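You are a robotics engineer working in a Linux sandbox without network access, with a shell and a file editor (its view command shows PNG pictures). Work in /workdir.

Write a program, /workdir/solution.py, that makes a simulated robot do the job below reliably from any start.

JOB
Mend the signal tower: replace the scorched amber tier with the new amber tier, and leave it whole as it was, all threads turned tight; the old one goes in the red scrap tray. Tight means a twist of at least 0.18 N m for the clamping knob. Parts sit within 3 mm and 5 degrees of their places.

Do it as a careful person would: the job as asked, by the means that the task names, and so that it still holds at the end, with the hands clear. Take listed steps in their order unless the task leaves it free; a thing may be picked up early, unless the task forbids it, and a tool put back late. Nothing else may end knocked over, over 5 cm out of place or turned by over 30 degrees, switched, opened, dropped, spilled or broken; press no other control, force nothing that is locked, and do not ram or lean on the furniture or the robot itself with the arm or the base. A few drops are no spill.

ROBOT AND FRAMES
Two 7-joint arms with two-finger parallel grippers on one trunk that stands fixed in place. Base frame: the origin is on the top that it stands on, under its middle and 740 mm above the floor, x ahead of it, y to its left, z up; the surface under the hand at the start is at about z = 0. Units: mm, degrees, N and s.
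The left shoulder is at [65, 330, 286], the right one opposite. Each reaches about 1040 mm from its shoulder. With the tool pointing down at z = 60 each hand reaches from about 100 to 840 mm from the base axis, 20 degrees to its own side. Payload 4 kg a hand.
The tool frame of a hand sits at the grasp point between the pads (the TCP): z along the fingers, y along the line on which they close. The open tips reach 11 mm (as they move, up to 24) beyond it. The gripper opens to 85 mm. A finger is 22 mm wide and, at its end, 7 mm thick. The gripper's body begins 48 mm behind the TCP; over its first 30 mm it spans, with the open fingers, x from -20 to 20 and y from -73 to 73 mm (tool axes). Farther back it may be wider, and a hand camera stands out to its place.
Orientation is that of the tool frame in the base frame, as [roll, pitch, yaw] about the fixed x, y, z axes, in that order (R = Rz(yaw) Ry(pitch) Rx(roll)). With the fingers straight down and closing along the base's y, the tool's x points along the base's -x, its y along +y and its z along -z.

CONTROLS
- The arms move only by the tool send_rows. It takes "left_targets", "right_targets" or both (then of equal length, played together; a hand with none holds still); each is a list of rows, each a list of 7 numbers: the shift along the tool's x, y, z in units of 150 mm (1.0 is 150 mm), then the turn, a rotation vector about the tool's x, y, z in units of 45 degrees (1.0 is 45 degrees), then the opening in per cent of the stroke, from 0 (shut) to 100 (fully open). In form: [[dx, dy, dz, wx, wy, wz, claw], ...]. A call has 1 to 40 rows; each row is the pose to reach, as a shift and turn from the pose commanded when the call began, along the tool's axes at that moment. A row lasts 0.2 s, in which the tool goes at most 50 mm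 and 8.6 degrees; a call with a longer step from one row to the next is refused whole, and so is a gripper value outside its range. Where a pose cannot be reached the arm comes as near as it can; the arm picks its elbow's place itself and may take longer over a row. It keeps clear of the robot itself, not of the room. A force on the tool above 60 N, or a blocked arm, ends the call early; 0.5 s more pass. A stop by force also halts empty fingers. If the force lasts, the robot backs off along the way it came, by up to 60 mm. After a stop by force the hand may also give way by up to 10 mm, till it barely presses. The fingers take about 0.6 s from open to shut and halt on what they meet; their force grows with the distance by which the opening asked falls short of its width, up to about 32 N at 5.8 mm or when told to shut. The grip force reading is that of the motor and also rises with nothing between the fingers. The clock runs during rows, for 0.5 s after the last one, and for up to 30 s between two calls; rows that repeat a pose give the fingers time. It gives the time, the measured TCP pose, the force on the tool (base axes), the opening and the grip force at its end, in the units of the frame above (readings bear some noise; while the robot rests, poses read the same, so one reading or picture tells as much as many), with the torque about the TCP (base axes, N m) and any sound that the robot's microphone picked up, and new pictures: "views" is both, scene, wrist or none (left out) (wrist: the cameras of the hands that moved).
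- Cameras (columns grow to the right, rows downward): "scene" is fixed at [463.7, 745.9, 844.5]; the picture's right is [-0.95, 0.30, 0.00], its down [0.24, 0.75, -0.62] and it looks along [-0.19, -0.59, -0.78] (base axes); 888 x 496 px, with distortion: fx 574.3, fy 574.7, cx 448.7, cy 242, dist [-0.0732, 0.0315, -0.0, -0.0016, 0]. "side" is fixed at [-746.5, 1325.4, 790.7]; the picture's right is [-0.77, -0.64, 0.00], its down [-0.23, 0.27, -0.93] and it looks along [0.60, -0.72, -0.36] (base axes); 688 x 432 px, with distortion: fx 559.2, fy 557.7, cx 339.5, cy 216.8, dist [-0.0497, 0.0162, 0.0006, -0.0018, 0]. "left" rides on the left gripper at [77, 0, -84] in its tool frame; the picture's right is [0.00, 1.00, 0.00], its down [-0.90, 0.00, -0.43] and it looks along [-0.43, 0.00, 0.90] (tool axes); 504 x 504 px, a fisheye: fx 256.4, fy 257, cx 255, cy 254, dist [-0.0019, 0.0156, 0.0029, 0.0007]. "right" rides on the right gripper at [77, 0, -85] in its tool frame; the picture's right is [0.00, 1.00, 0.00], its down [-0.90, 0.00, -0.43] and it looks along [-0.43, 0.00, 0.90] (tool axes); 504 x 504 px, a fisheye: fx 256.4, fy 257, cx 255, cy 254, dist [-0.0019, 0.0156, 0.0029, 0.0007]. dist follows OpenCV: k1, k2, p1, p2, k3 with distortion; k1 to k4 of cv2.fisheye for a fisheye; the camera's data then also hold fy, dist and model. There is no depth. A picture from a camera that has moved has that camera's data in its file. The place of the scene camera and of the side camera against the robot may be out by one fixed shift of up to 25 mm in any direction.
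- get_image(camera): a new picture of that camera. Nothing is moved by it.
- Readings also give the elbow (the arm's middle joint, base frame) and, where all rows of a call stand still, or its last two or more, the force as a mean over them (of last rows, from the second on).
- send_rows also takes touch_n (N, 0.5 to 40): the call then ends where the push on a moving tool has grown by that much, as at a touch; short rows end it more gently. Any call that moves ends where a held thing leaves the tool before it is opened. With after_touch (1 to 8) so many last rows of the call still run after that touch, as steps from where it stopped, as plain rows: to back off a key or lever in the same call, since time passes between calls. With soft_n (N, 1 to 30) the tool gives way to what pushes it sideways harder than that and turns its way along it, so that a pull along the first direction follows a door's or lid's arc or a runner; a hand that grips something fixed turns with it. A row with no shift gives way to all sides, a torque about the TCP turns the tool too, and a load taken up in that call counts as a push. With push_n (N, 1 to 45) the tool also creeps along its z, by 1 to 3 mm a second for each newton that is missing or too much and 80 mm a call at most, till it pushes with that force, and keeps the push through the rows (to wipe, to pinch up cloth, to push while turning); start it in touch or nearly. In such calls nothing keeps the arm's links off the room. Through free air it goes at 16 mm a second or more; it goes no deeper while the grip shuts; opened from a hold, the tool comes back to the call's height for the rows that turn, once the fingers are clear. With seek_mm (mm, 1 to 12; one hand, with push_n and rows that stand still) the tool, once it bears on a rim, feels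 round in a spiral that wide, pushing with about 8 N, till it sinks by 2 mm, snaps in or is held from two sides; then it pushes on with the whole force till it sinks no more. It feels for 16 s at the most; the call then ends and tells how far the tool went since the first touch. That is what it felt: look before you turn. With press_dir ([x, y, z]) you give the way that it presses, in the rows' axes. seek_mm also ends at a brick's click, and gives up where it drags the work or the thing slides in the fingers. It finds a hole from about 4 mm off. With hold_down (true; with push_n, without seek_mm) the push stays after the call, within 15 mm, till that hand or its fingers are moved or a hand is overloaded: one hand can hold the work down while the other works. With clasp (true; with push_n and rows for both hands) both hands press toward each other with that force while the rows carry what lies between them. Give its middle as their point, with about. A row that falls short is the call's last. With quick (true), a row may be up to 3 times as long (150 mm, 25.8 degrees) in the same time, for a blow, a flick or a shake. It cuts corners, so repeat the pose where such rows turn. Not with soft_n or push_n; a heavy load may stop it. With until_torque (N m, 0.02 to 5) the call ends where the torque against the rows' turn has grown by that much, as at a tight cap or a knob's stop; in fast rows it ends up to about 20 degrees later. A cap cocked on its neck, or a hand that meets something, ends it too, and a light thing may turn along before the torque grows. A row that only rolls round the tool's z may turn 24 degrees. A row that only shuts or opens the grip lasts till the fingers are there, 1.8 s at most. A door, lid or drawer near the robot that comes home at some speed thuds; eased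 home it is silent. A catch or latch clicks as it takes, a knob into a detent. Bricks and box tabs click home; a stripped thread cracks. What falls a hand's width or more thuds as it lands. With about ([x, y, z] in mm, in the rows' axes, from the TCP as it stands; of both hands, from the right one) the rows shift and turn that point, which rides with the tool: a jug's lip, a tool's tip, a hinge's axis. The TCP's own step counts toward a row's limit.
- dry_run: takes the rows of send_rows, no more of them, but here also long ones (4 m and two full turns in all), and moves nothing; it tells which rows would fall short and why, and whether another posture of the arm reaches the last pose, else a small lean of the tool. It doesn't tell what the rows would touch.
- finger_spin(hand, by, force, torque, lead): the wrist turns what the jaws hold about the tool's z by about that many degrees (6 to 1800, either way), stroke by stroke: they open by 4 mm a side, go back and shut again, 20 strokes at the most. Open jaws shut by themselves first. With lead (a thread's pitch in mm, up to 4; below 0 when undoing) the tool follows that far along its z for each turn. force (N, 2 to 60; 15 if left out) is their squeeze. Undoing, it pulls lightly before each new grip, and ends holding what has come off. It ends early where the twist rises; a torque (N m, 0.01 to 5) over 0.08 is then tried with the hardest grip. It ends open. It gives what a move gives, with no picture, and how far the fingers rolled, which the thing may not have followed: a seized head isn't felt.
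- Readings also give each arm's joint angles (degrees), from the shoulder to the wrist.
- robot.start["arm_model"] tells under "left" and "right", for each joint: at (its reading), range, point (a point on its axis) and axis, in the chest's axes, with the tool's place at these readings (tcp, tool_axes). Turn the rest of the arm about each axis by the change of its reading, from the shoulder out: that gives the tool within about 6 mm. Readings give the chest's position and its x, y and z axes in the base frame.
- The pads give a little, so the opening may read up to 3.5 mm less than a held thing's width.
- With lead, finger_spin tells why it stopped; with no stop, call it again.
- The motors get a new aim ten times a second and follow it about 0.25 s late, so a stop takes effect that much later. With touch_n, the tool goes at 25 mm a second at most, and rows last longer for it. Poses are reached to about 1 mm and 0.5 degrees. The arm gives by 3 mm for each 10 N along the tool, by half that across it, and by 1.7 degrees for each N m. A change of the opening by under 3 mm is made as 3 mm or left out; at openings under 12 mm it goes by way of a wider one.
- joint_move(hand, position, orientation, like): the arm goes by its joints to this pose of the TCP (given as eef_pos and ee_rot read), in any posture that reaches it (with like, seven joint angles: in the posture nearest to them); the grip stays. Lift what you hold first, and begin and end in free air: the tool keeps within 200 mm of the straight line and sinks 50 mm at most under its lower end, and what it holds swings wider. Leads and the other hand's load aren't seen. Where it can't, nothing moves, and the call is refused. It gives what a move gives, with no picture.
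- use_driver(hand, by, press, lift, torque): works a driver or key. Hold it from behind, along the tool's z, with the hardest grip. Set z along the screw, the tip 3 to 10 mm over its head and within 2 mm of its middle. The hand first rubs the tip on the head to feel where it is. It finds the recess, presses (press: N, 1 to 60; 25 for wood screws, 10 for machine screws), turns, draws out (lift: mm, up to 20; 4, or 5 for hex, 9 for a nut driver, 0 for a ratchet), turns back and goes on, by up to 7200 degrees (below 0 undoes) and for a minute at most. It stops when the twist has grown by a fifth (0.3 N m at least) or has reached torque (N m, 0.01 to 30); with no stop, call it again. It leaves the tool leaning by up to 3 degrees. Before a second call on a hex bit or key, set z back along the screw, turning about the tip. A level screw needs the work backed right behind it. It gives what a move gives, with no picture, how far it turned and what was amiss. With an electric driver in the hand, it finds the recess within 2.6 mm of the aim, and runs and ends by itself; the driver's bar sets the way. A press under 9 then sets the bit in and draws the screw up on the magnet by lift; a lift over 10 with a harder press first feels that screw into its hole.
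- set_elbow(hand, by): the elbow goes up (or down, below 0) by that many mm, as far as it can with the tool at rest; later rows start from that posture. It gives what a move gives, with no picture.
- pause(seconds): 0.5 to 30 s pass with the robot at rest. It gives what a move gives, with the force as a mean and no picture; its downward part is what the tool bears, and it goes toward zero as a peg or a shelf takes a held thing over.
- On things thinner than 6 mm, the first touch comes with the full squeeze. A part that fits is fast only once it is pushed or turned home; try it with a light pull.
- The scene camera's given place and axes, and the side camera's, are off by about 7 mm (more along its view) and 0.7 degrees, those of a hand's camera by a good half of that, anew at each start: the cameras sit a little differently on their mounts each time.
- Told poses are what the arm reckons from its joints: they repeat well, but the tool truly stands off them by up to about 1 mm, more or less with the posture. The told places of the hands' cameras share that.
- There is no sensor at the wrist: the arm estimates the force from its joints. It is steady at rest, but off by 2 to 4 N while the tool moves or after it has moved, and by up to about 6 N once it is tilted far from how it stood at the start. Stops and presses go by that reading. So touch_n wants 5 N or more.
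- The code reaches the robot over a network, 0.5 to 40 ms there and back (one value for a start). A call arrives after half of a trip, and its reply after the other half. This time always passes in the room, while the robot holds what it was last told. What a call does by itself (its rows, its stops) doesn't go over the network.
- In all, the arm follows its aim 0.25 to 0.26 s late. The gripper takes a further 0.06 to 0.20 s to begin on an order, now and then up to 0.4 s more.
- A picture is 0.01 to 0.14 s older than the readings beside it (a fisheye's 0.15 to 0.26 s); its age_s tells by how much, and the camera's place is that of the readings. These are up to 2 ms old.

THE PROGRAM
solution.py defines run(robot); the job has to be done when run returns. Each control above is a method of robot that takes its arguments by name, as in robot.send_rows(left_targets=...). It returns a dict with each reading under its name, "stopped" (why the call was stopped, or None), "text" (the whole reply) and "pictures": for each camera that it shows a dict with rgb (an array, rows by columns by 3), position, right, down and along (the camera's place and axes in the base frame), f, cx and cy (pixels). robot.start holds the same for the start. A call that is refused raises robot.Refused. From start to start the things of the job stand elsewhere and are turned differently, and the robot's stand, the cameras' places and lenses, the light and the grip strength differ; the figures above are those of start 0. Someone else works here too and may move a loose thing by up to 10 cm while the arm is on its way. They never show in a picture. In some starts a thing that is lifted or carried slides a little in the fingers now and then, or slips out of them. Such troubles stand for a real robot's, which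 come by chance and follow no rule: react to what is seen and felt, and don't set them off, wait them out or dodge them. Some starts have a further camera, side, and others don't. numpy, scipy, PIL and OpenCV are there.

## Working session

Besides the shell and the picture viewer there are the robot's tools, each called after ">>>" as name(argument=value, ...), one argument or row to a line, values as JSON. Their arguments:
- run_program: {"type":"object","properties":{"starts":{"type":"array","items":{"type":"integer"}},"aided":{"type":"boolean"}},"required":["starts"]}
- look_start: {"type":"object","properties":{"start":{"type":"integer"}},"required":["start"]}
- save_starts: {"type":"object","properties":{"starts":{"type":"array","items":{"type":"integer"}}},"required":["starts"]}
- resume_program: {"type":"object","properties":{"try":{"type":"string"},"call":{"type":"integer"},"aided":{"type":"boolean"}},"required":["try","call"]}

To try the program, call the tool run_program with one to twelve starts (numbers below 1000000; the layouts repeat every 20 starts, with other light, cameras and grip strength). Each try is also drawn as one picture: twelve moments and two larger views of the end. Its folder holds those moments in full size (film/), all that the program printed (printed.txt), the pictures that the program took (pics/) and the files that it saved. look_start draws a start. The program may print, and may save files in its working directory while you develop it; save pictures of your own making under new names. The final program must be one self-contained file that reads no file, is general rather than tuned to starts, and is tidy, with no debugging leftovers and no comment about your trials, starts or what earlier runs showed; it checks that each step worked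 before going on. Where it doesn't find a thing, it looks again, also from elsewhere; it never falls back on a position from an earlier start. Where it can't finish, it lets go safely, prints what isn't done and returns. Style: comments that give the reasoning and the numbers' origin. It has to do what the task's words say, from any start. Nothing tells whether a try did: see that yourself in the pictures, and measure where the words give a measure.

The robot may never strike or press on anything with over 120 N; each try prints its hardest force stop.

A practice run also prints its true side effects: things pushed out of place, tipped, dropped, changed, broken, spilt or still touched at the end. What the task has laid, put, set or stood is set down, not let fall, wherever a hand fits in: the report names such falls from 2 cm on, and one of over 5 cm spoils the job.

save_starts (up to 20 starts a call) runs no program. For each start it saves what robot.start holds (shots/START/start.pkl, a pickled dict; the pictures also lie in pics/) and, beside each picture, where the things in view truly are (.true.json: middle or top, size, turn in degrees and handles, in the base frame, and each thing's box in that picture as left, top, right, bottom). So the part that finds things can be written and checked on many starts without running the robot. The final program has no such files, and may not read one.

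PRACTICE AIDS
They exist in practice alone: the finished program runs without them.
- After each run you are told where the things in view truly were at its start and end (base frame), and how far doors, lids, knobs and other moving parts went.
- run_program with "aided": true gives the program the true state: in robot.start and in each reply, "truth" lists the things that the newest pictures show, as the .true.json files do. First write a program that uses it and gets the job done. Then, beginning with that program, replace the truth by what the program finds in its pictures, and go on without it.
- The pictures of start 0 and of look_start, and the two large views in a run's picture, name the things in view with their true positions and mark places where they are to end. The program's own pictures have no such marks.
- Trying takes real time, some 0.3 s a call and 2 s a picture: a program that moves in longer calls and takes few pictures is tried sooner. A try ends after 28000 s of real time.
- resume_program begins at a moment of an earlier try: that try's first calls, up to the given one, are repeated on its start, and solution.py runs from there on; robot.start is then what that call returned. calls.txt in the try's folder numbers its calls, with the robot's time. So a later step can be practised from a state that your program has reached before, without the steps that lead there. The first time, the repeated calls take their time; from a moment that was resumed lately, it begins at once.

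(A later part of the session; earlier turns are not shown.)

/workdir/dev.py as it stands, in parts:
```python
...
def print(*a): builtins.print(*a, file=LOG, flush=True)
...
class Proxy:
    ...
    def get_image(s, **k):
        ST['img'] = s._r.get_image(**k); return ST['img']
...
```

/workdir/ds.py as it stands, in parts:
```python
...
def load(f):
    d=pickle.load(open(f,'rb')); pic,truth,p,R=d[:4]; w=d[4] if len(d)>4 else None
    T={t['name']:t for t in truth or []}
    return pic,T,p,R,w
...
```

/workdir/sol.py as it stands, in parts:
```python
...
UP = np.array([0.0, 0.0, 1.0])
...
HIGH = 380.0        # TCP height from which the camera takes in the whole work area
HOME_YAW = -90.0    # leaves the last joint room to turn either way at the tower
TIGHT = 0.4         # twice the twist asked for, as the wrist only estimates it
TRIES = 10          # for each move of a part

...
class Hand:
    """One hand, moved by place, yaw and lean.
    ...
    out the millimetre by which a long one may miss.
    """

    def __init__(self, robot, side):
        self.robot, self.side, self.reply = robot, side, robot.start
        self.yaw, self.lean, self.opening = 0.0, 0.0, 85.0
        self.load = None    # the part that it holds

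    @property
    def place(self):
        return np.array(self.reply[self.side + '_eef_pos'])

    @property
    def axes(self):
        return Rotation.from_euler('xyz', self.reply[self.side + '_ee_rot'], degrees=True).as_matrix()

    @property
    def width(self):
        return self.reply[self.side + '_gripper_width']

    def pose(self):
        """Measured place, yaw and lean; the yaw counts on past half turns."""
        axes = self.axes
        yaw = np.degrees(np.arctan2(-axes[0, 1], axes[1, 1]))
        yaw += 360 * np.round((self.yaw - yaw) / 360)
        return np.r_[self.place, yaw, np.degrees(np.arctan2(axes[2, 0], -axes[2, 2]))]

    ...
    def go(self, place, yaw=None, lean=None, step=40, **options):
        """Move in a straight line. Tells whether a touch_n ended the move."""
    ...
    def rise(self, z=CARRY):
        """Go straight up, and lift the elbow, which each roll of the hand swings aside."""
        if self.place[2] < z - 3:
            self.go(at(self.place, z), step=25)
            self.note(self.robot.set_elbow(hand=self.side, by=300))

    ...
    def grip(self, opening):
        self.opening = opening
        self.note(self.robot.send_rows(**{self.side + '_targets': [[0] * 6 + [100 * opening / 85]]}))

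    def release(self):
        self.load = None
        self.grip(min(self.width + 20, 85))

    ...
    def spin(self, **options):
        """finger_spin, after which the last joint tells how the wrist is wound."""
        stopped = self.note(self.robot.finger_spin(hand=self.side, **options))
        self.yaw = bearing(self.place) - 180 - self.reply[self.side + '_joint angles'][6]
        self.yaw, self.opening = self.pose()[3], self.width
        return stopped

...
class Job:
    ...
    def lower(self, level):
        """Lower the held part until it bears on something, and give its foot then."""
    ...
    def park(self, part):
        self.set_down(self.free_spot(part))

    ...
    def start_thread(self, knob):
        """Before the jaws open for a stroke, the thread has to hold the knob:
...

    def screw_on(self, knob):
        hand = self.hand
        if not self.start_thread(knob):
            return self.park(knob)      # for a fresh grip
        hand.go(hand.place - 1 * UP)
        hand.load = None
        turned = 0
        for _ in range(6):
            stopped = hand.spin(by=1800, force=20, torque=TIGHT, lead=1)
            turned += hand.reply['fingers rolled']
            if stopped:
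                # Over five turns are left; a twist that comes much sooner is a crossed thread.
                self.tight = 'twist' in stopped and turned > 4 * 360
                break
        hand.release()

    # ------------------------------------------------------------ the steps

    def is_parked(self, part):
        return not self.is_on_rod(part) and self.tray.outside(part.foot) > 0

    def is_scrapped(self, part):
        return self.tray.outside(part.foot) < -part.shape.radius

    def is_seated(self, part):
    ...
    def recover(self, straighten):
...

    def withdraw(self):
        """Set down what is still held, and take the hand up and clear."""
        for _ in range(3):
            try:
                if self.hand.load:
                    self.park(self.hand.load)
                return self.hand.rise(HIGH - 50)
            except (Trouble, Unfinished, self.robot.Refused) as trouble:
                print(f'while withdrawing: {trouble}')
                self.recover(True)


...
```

>>> resume_program(
  try="016_start32007",
  call=37,
  aided=true,
)

```text
start 32007: the program ran to its end; ended at 254 s after 199 calls; force stops 0; side effects: st knob is still touched; picture: runs/021_start32007/film.png
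truly, at the start (base frame, mm): green tier middle [365.0, 180.0, 54.0], turned -90.0 degrees; amber tier middle [328.0, 88.0, 18.0], turned -167.0 degrees; red tier middle [365.0, 180.0, 126.0], turned -90.0 degrees; buzzer middle [365.0, 180.0, 152.0], turned -90.0 degrees; clamping knob middle [365.0, 180.0, 172.0], turned -90.0 degrees; scorched amber tier middle [365.0, 180.0, 90.0], turned -90.0 degrees; red scrap tray top [365.0, 370.0, 4.0], turned -90.0 degrees; scrap tray middle [365.0, 370.0, 15.0], turned -90.0 degrees; tower leaflet middle [653.0, 232.0, 133.0], turned -98.0 degrees; red tape gun middle [304.0, 704.0, 29.0], turned 10.0 degrees
truly, at the end (base frame, mm): green tier middle [365.0, 180.0, 54.0], turned -90.0 degrees; amber tier middle [328.0, 88.0, 18.0], turned -167.0 degrees; red tier middle [365.0, 180.0, 126.0], turned -90.0 degrees; buzzer middle [365.0, 180.0, 152.0], turned -90.0 degrees; clamping knob middle [365.0, 180.0, 172.0], turned -81.0 degrees; scorched amber tier middle [365.0, 180.0, 90.0], turned -90.0 degrees; red scrap tray top [365.0, 370.0, 4.0], turned -90.0 degrees; scrap tray middle [365.0, 370.0, 15.0], turned -90.0 degrees; tower leaflet middle [653.0, 232.0, 133.0], turned -98.0 degrees; blue plug middle [232.0, -165.0, 6.0], turned 179.0 degrees; red plug middle [308.0, -205.0, 6.0], turned 179.0 degrees
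open sd 0.00 knob -90.0
shut sd 0.00 knob -90.0
tighten by 7: [-97.0, -104.0, -111.0, -118.0, -124.0, -126.0, -130.0, -135.0]
undo by 4: [' sd 0.20 knob -135.0', ' sd 0.19 knob -132.0', ' sd 0.13 knob -129.0', ' sd 0.18 knob -124.0', ' sd 0.15 knob -120.0', ' sd 0.14 knob -116.0', ' sd 0.06 knob -112.0', ' sd 0.04 knob -109.0', ' sd 0.02 knob -104.0', ' sd 0.01 knob -101.0', ' sd 0.02 knob -96.0', ' sd 0.00 knob -92.0', ' sd 0.01 knob -89.0', ' sd 0.01 knob -84.0', ' sd 0.01 knob -80.0', ' sd 0.01 knob -77.0']
0.1 from -77.0 to -79.0 hand -2 Tz 0.02 True
0.15 from -77.0 to -81.0 hand -4 Tz 0.04 True
0.2 from -77.0 to -100.0 hand -23 Tz 0.06 True
0.3 from -77.0 to -121.0 hand -45 Tz -0.16 True
0.4 from -76.0 to -131.0 hand -56 Tz 0.11 True
0.5 from -76.0 to -129.0 hand -53 Tz -0.22 True
0.6 from -76.0 to -135.0 hand -61 Tz -0.24 True
0.8 from -78.0 to -140.0 hand -79 Tz 0.22 False
```

>>> resume_program(
  try="016_start32007",
  call=267,
  aided=true,
)

```text
start 32007: the program ran to its end; ended at 891 s after 199 calls; force stops 0; side effects: st knob is still touched; picture: runs/022_start32007/film.png
truly, at the start (base frame, mm): green tier middle [365.0, 180.0, 54.0], turned -90.0 degrees; amber tier middle [328.0, 88.0, 18.0], turned -167.0 degrees; red tier middle [365.0, 180.0, 126.0], turned -90.0 degrees; buzzer middle [365.0, 180.0, 152.0], turned -90.0 degrees; clamping knob middle [365.0, 180.0, 172.0], turned -90.0 degrees; scorched amber tier middle [365.0, 180.0, 90.0], turned -90.0 degrees; red scrap tray top [365.0, 370.0, 4.0], turned -90.0 degrees; scrap tray middle [365.0, 370.0, 15.0], turned -90.0 degrees; tower leaflet middle [653.0, 232.0, 133.0], turned -98.0 degrees; red tape gun middle [304.0, 704.0, 29.0], turned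 10.0 degrees
truly, at the end (base frame, mm): green tier middle [365.0, 180.0, 54.0], turned -90.0 degrees; amber tier middle [365.0, 180.0, 90.0], turned -148.0 degrees; red tier middle [365.0, 180.0, 126.0], turned -90.0 degrees; buzzer middle [366.0, 180.0, 152.0], turned -90.0 degrees; clamping knob middle [365.0, 180.0, 172.0], turned 27.0 degrees; scorched amber tier middle [365.0, 369.0, 22.0], turned -60.0 degrees; red scrap tray top [365.0, 370.0, 4.0], turned -90.0 degrees; scrap tray middle [365.0, 370.0, 15.0], turned -90.0 degrees; tower leaflet middle [653.0, 232.0, 133.0], turned -98.0 degrees; blue plug middle [232.0, -165.0, 6.0], turned 179.0 degrees; red plug middle [308.0, -205.0, 6.0], turned 179.0 degrees
open sd 0.00 knob -9.0
shut sd 0.16 knob -9.0
tighten by 7: [-14.0, -19.0, -23.0, -25.0, -25.0, -25.0, -25.0, -26.0]
undo by 4: [' sd 0.08 knob -25.0', ' sd 0.08 knob -22.0', ' sd 0.12 knob -18.0', ' sd 0.07 knob -15.0', ' sd 0.07 knob -11.0', ' sd 0.10 knob -7.0', ' sd 0.05 knob -3.0', ' sd 0.06 knob 1.0', ' sd 0.03 knob 5.0', ' sd 0.08 knob 10.0', ' sd 0.02 knob 13.0', ' sd 0.02 knob 18.0', ' sd 0.01 knob 22.0', ' sd 0.02 knob 26.0', ' sd 0.00 knob 30.0', ' sd 0.01 knob 34.0']
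0.1 from 34.0 to 33.0 hand -1 Tz -0.05 True
0.15 from 34.0 to 31.0 hand -3 Tz -0.03 True
0.2 from 34.0 to 23.0 hand -11 Tz 0.03 True
0.3 from 34.0 to -7.0 hand -43 Tz 0.07 True
0.4 from 34.0 to 4.0 hand -30 Tz -0.11 True
0.5 from 35.0 to -15.0 hand -51 Tz -0.24 True
0.6 from 35.0 to -20.0 hand -57 Tz -0.02 True
0.8 from 33.0 to -26.0 hand -79 Tz 0.44 False
```

```bash
cd /workdir && cat > solution.py <<'EOF'
import numpy as np
def run(robot):
    def knob():
        r = robot.get_image(camera='left')
        for t in r.get('truth') or []:
            if t['name'] == 'clamping knob': return t['yaw']
    robot.send_rows(left_targets=[[0] * 7])
    def roll(deg, step=7, **k):
        n = int(abs(deg) / step + .99)
        return robot.send_rows(left_targets=[[0, 0, 0, 0, 0, deg * (i + 1) / n / 45, 0] for i in range(n)], **k)
    def series(tag, deg, n):
        T = []; k0 = knob()
        for _ in range(n):
            T.append([roll(deg, 24)['left_torque'][2]] + [robot.pause(seconds=0.5)['left_torque'][2] for _ in range(2)])
        T = np.array(T)
        print(tag, 'knob', k0, knob(), 'mean', T.mean(0).round(2), 'sd', T.std(0).round(2))
    # to and fro round the state in which finger_spin left it
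    A, B = [], []
    for i in range(14):
        A.append(roll(-8, 24)['left_torque'][2]); k1 = knob()
        B.append(roll(9, 24)['left_torque'][2]); k2 = knob()
        if i % 4 == 1: print('to and fro', k1, k2)
    print('undo mean', np.mean(A).round(2), 'tighten mean', np.mean(B).round(2), np.std(A).round(2), np.std(B).round(2))
    roll(40)
    series('slip', 8, 14)
    roll(-140)
    series('loose undo', -8, 5)
    series('loose tighten', 8, 8)
    for N in (15, 25, 32, 40):
        z0 = robot.pause(seconds=0.5)['left_eef_pos'][2]
        r = robot.send_rows(left_targets=[[0, 0, -2.0 * (i + 1) / 150, 0, 0, 0, 0] for i in range(9)], touch_n=N)
        print('pull', N, r['left_contact_force'], round(r['left_eef_pos'][2] - z0, 1), r['left_gripper_width'], (r['stopped'] or '')[:120])
        if not r['stopped']: break
EOF
```

```text
(no output)
```

>>> resume_program(
  try="016_start32007",
  call=267,
  aided=true,
)

```text
start 32007: the program ran to its end; ended at 812 s after 154 calls; force stops 0; side effects: st knob is still touched; picture: runs/023_start32007/film.png
truly, at the start (base frame, mm): green tier middle [365.0, 180.0, 54.0], turned -90.0 degrees; amber tier middle [328.0, 88.0, 18.0], turned -167.0 degrees; red tier middle [365.0, 180.0, 126.0], turned -90.0 degrees; buzzer middle [365.0, 180.0, 152.0], turned -90.0 degrees; clamping knob middle [365.0, 180.0, 172.0], turned -90.0 degrees; scorched amber tier middle [365.0, 180.0, 90.0], turned -90.0 degrees; red scrap tray top [365.0, 370.0, 4.0], turned -90.0 degrees; scrap tray middle [365.0, 370.0, 15.0], turned -90.0 degrees; tower leaflet middle [653.0, 232.0, 133.0], turned -98.0 degrees; red tape gun middle [304.0, 704.0, 29.0], turned 10.0 degrees
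truly, at the end (base frame, mm): green tier middle [365.0, 180.0, 54.0], turned -90.0 degrees; amber tier middle [365.0, 180.0, 90.0], turned -148.0 degrees; red tier middle [365.0, 180.0, 126.0], turned -90.0 degrees; buzzer middle [366.0, 180.0, 152.0], turned -90.0 degrees; clamping knob middle [365.0, 180.0, 173.0], turned 84.0 degrees; scorched amber tier middle [365.0, 369.0, 22.0], turned -60.0 degrees; red scrap tray top [365.0, 370.0, 4.0], turned -90.0 degrees; scrap tray middle [365.0, 370.0, 15.0], turned -90.0 degrees; tower leaflet middle [653.0, 232.0, 133.0], turned -98.0 degrees; blue plug middle [232.0, -165.0, 6.0], turned 179.0 degrees; red plug middle [308.0, -205.0, 6.0], turned 179.0 degrees
to and fro -2.0 -10.0
to and fro -6.0 -13.0
to and fro -9.0 -16.0
to and fro -13.0 -19.0
undo mean -0.32 tighten mean 0.38 0.12 0.08
slip knob -25.0 -29.0 mean [0.43 0.19 0.03] sd [0.11 0.14 0.15]
loose undo knob 106.0 146.0 mean [0.02 0.   0.02] sd [0.05 0.03 0.05]
loose tighten knob 146.0 83.0 mean [0.04 0.03 0.03] sd [0.04 0.05 0.06]
pull 15 [1.2, 0.2, -0.8] 0.0 31.6 stopped in row 5 (left hand): the force on the tool changed by as much as was asked; the commanded pose now lies on the 
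pull 25 [0.8, -0.5, -0.5] 0.0 31.6 stopped in row 6 (left hand): the force on the tool changed by as much as was asked; the commanded pose now lies on the 
pull 32 [1.5, -0.5, -0.2] 0.1 31.6 stopped in row 7 (left hand): the force on the tool changed by as much as was asked; the commanded pose now lies on the 
pull 40 [0.6, -0.1, -0.4] 2.7 31.6 stopped in row 9 (left hand): the force on the tool changed by as much as was asked; the commanded pose now lies on the
```

>>> resume_program(
  try="016_start32003",
  call=269,
  aided=true,
)

```text
start 32003: the program ran to its end; ended at 807 s after 154 calls; force stops 0; side effects: st knob is still touched; picture: runs/024_start32003/film.png
truly, at the start (base frame, mm): green tier middle [365.0, 280.0, 54.0], turned -90.0 degrees; amber tier middle [410.0, 139.0, 18.0], turned -81.0 degrees; red tier middle [365.0, 280.0, 126.0], turned -90.0 degrees; buzzer middle [365.0, 280.0, 152.0], turned -90.0 degrees; clamping knob middle [365.0, 280.0, 172.0], turned -90.0 degrees; scorched amber tier middle [365.0, 280.0, 90.0], turned -90.0 degrees; red scrap tray top [365.0, 470.0, 4.0], turned -90.0 degrees; scrap tray middle [365.0, 470.0, 15.0], turned -90.0 degrees; red plug middle [308.0, -105.0, 6.0], turned 180.0 degrees; blue plug middle [232.0, -65.0, 6.0], turned 180.0 degrees; black plug middle [346.0, -175.0, 6.0], turned 180.0 degrees; yellow plug middle [270.0, -190.0, 6.0], turned 180.0 degrees; tower leaflet middle [667.0, 308.0, 133.0], turned -92.0 degrees
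truly, at the end (base frame, mm): green tier middle [365.0, 280.0, 54.0], turned -90.0 degrees; amber tier middle [365.0, 279.0, 90.0], turned -80.0 degrees; red tier middle [365.0, 280.0, 126.0], turned -95.0 degrees; buzzer middle [365.0, 280.0, 152.0], turned -80.0 degrees; clamping knob middle [365.0, 280.0, 173.0], turned -115.0 degrees; scorched amber tier middle [366.0, 470.0, 22.0], turned -60.0 degrees; red scrap tray top [365.0, 470.0, 4.0], turned -90.0 degrees; scrap tray middle [365.0, 470.0, 15.0], turned -90.0 degrees; tower leaflet middle [667.0, 308.0, 133.0], turned -92.0 degrees; blue plug middle [232.0, -65.0, 6.0], turned 180.0 degrees; red plug middle [308.0, -105.0, 6.0], turned 180.0 degrees
to and fro 171.0 164.0
to and fro 168.0 161.0
to and fro 169.0 162.0
to and fro 166.0 159.0
undo mean -0.21 tighten mean 0.51 0.07 0.1
slip knob 149.0 144.0 mean [0.58 0.28 0.24] sd [0.09 0.19 0.16]
loose undo knob -92.0 -52.0 mean [0.17 0.16 0.17] sd [0.05 0.07 0.05]
loose tighten knob -52.0 -115.0 mean [0.1  0.09 0.09] sd [0.1 0.1 0.1]
pull 15 [0.7, -0.4, -0.8] 0.0 31.6 stopped in row 4 (left hand): the force on the tool changed by as much as was asked; the commanded pose now lies on the 
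pull 25 [0.7, -1.4, -1.1] 0.0 31.6 stopped in row 5 (left hand): the force on the tool changed by as much as was asked; the commanded pose now lies on the 
pull 32 [1.5, -0.7, -0.8] 0.1 31.6 stopped in row 7 (left hand): the force on the tool changed by as much as was asked; the commanded pose now lies on the 
pull 40 [-0.3, -0.9, 1.3] 1.0 31.6 stopped in row 8 (left hand): the force on the tool changed by as much as was asked; the commanded pose now lies on the
```

```bash
cd /workdir; for d in runs/016_*; do echo $d $(grep spin $d/log.txt | tail -3 | awk '{print $NF}' | cut -c1-7) $(grep spin $d/log.txt | tail -1 | grep -o '[0-9.]* the twist' ); done; grep -h "go {'push_n\|touch_n': 14" runs/016_start3200[0-7]/log.txt | cut -c1-150 | head -12
```

```text
runs/016_start30002 -440.49 -440.70 -254.41 398.0 the twist
runs/016_start30006 -439.90 -440.30 -252.60 398.0 the twist
runs/016_start30010 -440.49 -440.90 -280.90 424.0 the twist
runs/016_start30011 -439.49 -439.79 -200.9 398.0 the twist
runs/016_start31013 -440.20 -440.40 -265.60 405.0 the twist
runs/016_start31014 -440.60 -441.30 -263.41 398.0 the twist
runs/016_start31019 -439.80 -440.30 -204.80 404.0 the twist
runs/016_start32000 -360.10 -439.8 -252.60 398.0 the twist
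runs/016_start32001 -439.90 -440.1 -252.10 398.0 the twist
runs/016_start32003 -429.79 -429.60 -250.61 398.0 the twist
runs/016_start32005 -440.00 -439.90 -267.40 399.0 the twist
runs/016_start32007 -440.29 -440.80 -250.40 398.0 the twist
   go {'push_n': 5} to [365.2 230.6 193.5] at [364.8 229.6 192.6] F [-1.1, -4.8, 5.4] T [0.01, 0.14, -0.13] 
   go {'step': 2.5, 'touch_n': 14} to [364.8 229.6 206.6] at [364.8 229.7 192.6] F [1.7, -4.1, 1.2] T [0.04, 0.15, -0.18] stopped in row 4 (left hand)
   go {'push_n': 5} to [364.5 230.  193.4] at [364.1 229.3 192.6] F [-2.3, -2.7, 4.8] T [0.05, -0.17, -0.05] 
   go {'step': 2.5, 'touch_n': 14} to [364.1 229.3 206.6] at [364.1 229.3 192.6] F [-0.6, -0.2, 1.7] T [0.07, -0.23, -0.1] stopped in row 4 (left hand
   go {'push_n': 5} to [364.8 280.  192.4] at [364.9 279.9 191.3] F [1.1, -4.4, 3.1] T [-0.01, 0.31, 0.14] 
   go {'step': 2.5, 'touch_n': 14} to [364.9 279.9 205.3] at [365.  279.9 191.4] F [0.8, -0.8, 2.3] T [0.18, 0.23, 0.16] stopped in row 5 (left hand):
   go {'push_n': 5} to [365.8 179.2 194.8] at [365.7 180.3 192.1] F [-2.5, 5.3, 6.2] T [-0.08, -0.03, -0.04] 
   go {'step': 2.5, 'touch_n': 14} to [365.7 180.3 206.1] at [365.7 180.3 192.1] F [-0.3, 4.0, -0.1] T [-0.11, -0.03, -0.02] stopped in row 5 (left ha
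   go {'push_n': 5} to [365.1 179.9 193.7] at [365.3 180.  193.2] F [-0.5, 0.4, 3.2] T [-0.07, 0.07, 0.11] 
   go {'step': 2.5, 'touch_n': 14} to [365.3 180.  207.2] at [365.3 180.  193.2] F [0.0, 0.0, -0.5] T [-0.05, 0.02, 0.08] stopped in row 5 (left hand)
```

```bash
cd /workdir && cp sol.py sol_v2.py && python3 - <<'EOF'
s = open('sol.py').read()
s = s.replace("""TIGHT = 0.4         # twice the twist asked for, as the wrist only estimates it
""", """TIGHT = 0.18        # the least twist that the job asks for
TWIST_NOISE = 0.1   # scatter of the arm's estimate of a twist
""")
s = s.replace("""    def pose(self):
        \"\"\"Measured place""", """    @property
    def twist(self):
        \"\"\"Torque against a clockwise turn, as seen from above.\"\"\"
        return self.reply[self.side + '_torque'][2]

    def pose(self):
        \"\"\"Measured place""")
old = s[s.index("    def screw_on(self, knob):"):s.index("    # ------------------------------------------------------------ the steps")]
new = '''    def snug(self):
        """Turn the knob on a little with the hardest grip, and tell whether it
        resists as a tight one does. Its twist grows by 0.1 N m in 7 degrees,
        and the pads slip near 0.6 N m, which spares the thread."""
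        hand = self.hand
        hand.go(hand.place, HOME_YAW - 110)
        idle = hand.twist
        hand.grip(0)
        for _ in range(3):
            hand.go(hand.place, hand.yaw - 10)
            # Read at once: the pads relax within a second.
            if hand.twist - idle > TIGHT + TWIST_NOISE:
                return True
        return False

    def screw_on(self, knob):
        hand = self.hand
        if not self.start_thread(knob):
            return self.park(knob)      # for a fresh grip
        hand.go(hand.place - 1 * UP)
        hand.load = None
        turned = 0
        for _ in range(6):
            stopped = hand.spin(by=1800, force=20, torque=TIGHT + 2 * TWIST_NOISE, lead=1)
            turned += hand.reply['fingers rolled']
            if stopped and self.snug():
                # Over five turns are left; a twist that comes much sooner is a crossed thread.
                self.tight = turned > 4 * 360
                break
        hand.release()

'''
s = s.replace(old, new)
open('sol.py', 'w').write(s)
EOF
cat > ex.py <<'EOF'

def run(robot):
    job = Job(robot); hand = job.hand
    hand.yaw = -250; hand.yaw = hand.pose()[3]; hand.opening = hand.width
    def knob():
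        r = robot.get_image(camera='left')
        for t in r.get('truth') or []:
            if t['name'] == 'clamping knob': return t['yaw']
    print(knob()); go = Hand.go
    def g(h, *a, **k):
        r = go(h, *a, **k); print(round(h.yaw), h.twist, h.reply['left_contact_force'], knob()); return r
    Hand.go = g
    print(job.snug())
    hand.release(); print(knob())
EOF
cat sol.py ex.py > solution.py; python3 -c "import solution"
```

```text
(no output)
```

>>> resume_program(
  try="016_start32007",
  call=267,
  aided=true,
)

```text
start 32007: the program ran to its end; ended at 703 s after 8 calls; force stops 0; side effects: none; picture: runs/025_start32007/film.png
truly, at the start (base frame, mm): green tier middle [365.0, 180.0, 54.0], turned -90.0 degrees; amber tier middle [328.0, 88.0, 18.0], turned -167.0 degrees; red tier middle [365.0, 180.0, 126.0], turned -90.0 degrees; buzzer middle [365.0, 180.0, 152.0], turned -90.0 degrees; clamping knob middle [365.0, 180.0, 172.0], turned -90.0 degrees; scorched amber tier middle [365.0, 180.0, 90.0], turned -90.0 degrees; red scrap tray top [365.0, 370.0, 4.0], turned -90.0 degrees; scrap tray middle [365.0, 370.0, 15.0], turned -90.0 degrees; tower leaflet middle [653.0, 232.0, 133.0], turned -98.0 degrees; red tape gun middle [304.0, 704.0, 29.0], turned 10.0 degrees
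truly, at the end (base frame, mm): green tier middle [365.0, 180.0, 54.0], turned -90.0 degrees; amber tier middle [365.0, 180.0, 90.0], turned -148.0 degrees; red tier middle [365.0, 180.0, 126.0], turned -90.0 degrees; buzzer middle [366.0, 180.0, 152.0], turned -90.0 degrees; clamping knob middle [365.0, 180.0, 172.0], turned -18.0 degrees; scorched amber tier middle [365.0, 369.0, 22.0], turned -60.0 degrees; red scrap tray top [365.0, 370.0, 4.0], turned -90.0 degrees; scrap tray middle [365.0, 370.0, 15.0], turned -90.0 degrees; tower leaflet middle [653.0, 232.0, 133.0], turned -98.0 degrees; blue plug middle [232.0, -165.0, 6.0], turned 179.0 degrees; red plug middle [308.0, -205.0, 6.0], turned 179.0 degrees
-9.0
-200 -0.02 [0.9, -0.5, -1.4] -9.0
-210 0.62 [-0.7, 0.1, 0.8] -18.0
True
-18.0
```

>>> resume_program(
  try="016_start32003",
  call=269,
  aided=true,
)

```text
start 32003: the program ran to its end; ended at 694 s after 8 calls; force stops 0; side effects: none; picture: runs/026_start32003/film.png
truly, at the start (base frame, mm): green tier middle [365.0, 280.0, 54.0], turned -90.0 degrees; amber tier middle [410.0, 139.0, 18.0], turned -81.0 degrees; red tier middle [365.0, 280.0, 126.0], turned -90.0 degrees; buzzer middle [365.0, 280.0, 152.0], turned -90.0 degrees; clamping knob middle [365.0, 280.0, 172.0], turned -90.0 degrees; scorched amber tier middle [365.0, 280.0, 90.0], turned -90.0 degrees; red scrap tray top [365.0, 470.0, 4.0], turned -90.0 degrees; scrap tray middle [365.0, 470.0, 15.0], turned -90.0 degrees; red plug middle [308.0, -105.0, 6.0], turned 180.0 degrees; blue plug middle [232.0, -65.0, 6.0], turned 180.0 degrees; black plug middle [346.0, -175.0, 6.0], turned 180.0 degrees; yellow plug middle [270.0, -190.0,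 6.0], turned 180.0 degrees; tower leaflet middle [667.0, 308.0, 133.0], turned -92.0 degrees
truly, at the end (base frame, mm): green tier middle [365.0, 280.0, 54.0], turned -90.0 degrees; amber tier middle [365.0, 279.0, 90.0], turned -80.0 degrees; red tier middle [365.0, 280.0, 126.0], turned -95.0 degrees; buzzer middle [365.0, 280.0, 152.0], turned -80.0 degrees; clamping knob middle [365.0, 280.0, 172.0], turned 159.0 degrees; scorched amber tier middle [366.0, 470.0, 22.0], turned -60.0 degrees; red scrap tray top [365.0, 470.0, 4.0], turned -90.0 degrees; scrap tray middle [365.0, 470.0, 15.0], turned -90.0 degrees; tower leaflet middle [667.0, 308.0, 133.0], turned -92.0 degrees; blue plug middle [232.0, -65.0, 6.0], turned 180.0 degrees; red plug middle [308.0, -105.0, 6.0], turned 180.0 degrees
165.0
-200 0.07 [-0.7, -1.1, 0.5] 165.0
-210 0.5 [-0.4, -1.4, 0.2] 159.0
True
159.0
```

```bash
cd /workdir && python3 - <<'EOF'
s = open('sol.py').read()
s = s.replace("""            if hand.twist - idle > TIGHT + TWIST_NOISE:
                return True
""", """            if hand.twist - idle > TIGHT + TWIST_NOISE:
                print(f'The knob resists with {hand.twist - idle:.2f} N m.')
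                return True
""")
old = s[s.index("    def withdraw(self):"):s.index("def run(robot):")]
new = '''    def let_down(self, part):
        """Lower the held part onto whatever is under it, so that it does not fall."""
        part.foot = self.lower(0)
        self.hand.release()

    def withdraw(self):
        """Set down what is still held, and take the hand up and clear."""
        for put in (self.park, self.park, self.let_down):
            try:
                if self.hand.load:
                    put(self.hand.load)
                return self.hand.rise(HIGH - 50)
            except (Trouble, Unfinished, self.robot.Refused) as trouble:
                print(f'while withdrawing: {trouble}')
                self.recover(True)


'''
s = s.replace(old, new)
open('sol.py', 'w').write(s)
import pickle, glob, cv2, numpy as np
ims=[]
for n in ('013','014','015','030','031','036','041','042','047','048','025','053'):
    f=glob.glob(f'runs/016_start32003/{n}_*.pkl')[0]
    p=pickle.load(open(f,'rb'))[0]['rgb']
    ims.append(cv2.resize(p[130:400,120:390],(400,400),interpolation=cv2.INTER_CUBIC))
cv2.imwrite('v/close.png', np.vstack([np.hstack(ims[i:i+4]) for i in (0,4,8)])[...,::-1])
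EOF
```

```text
(no output)
```

View /workdir/v/close.png

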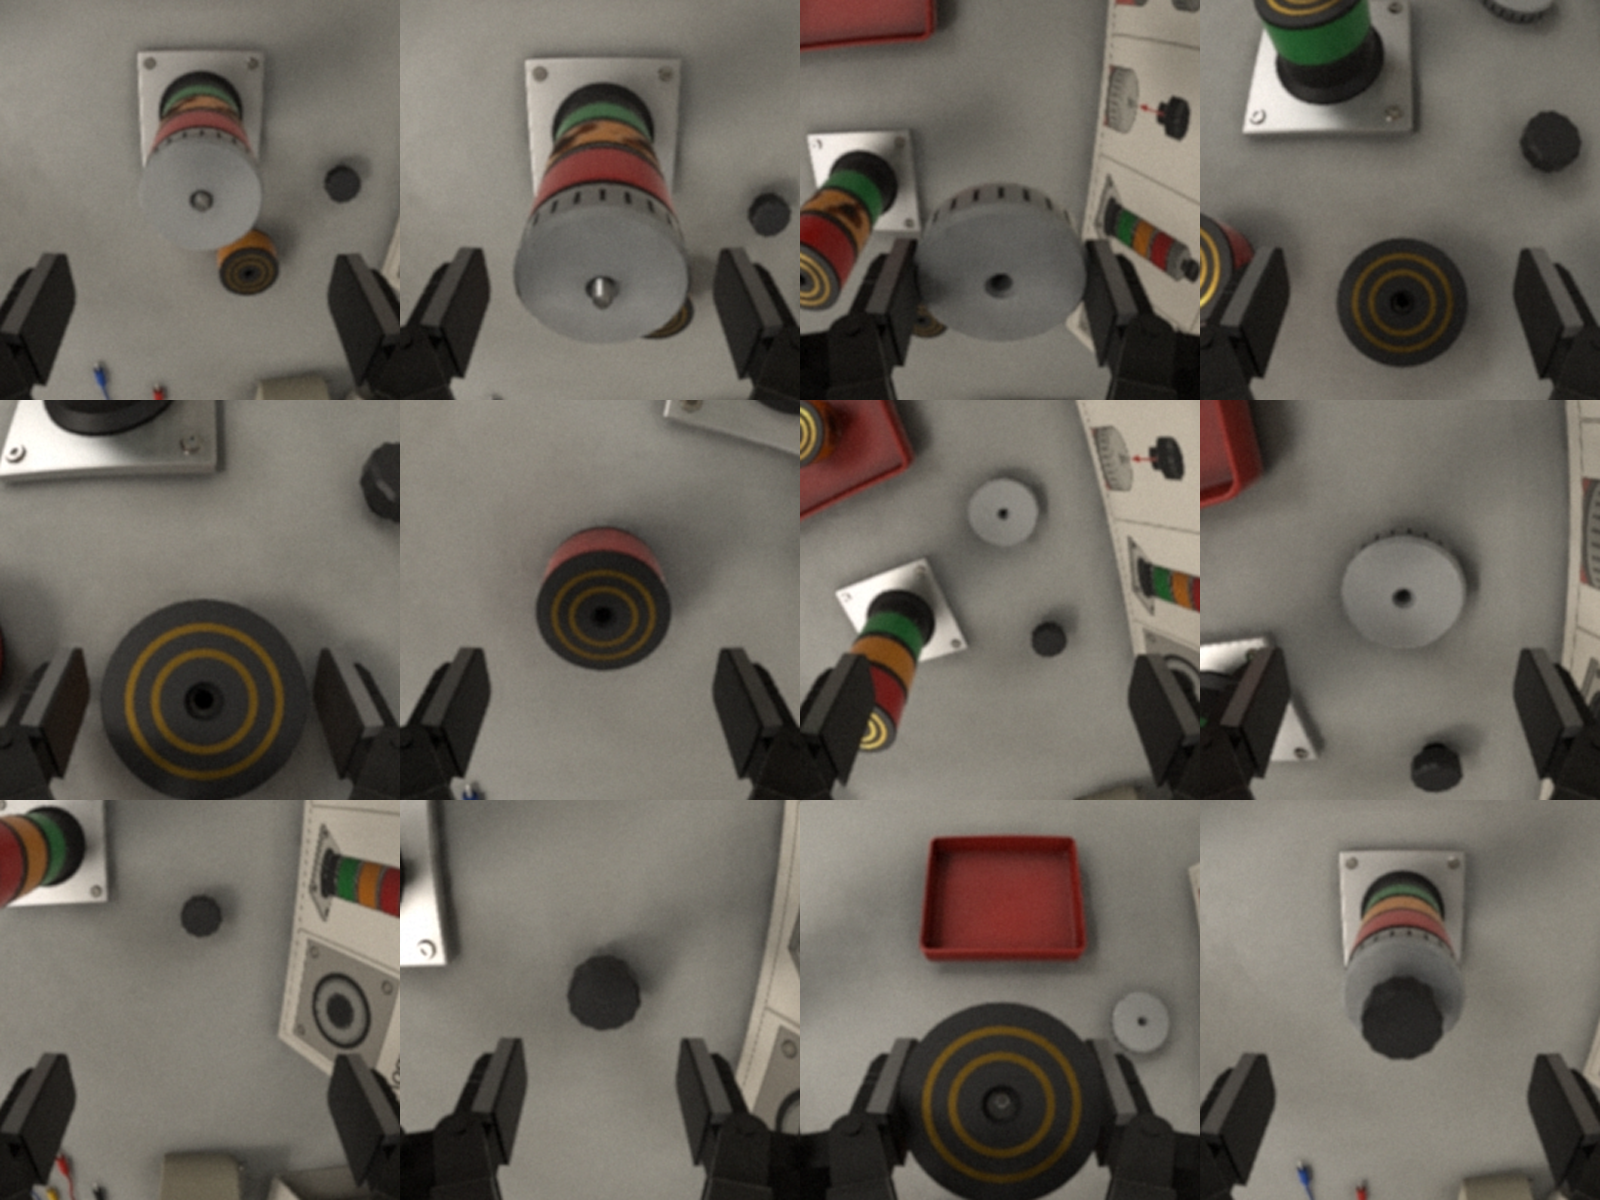

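```bash
cd /workdir && cp sol.py solution.py && python3 -c "import solution" && python3 -m pyflakes solution.py 2>/dev/null
```

```text
(no output)
```

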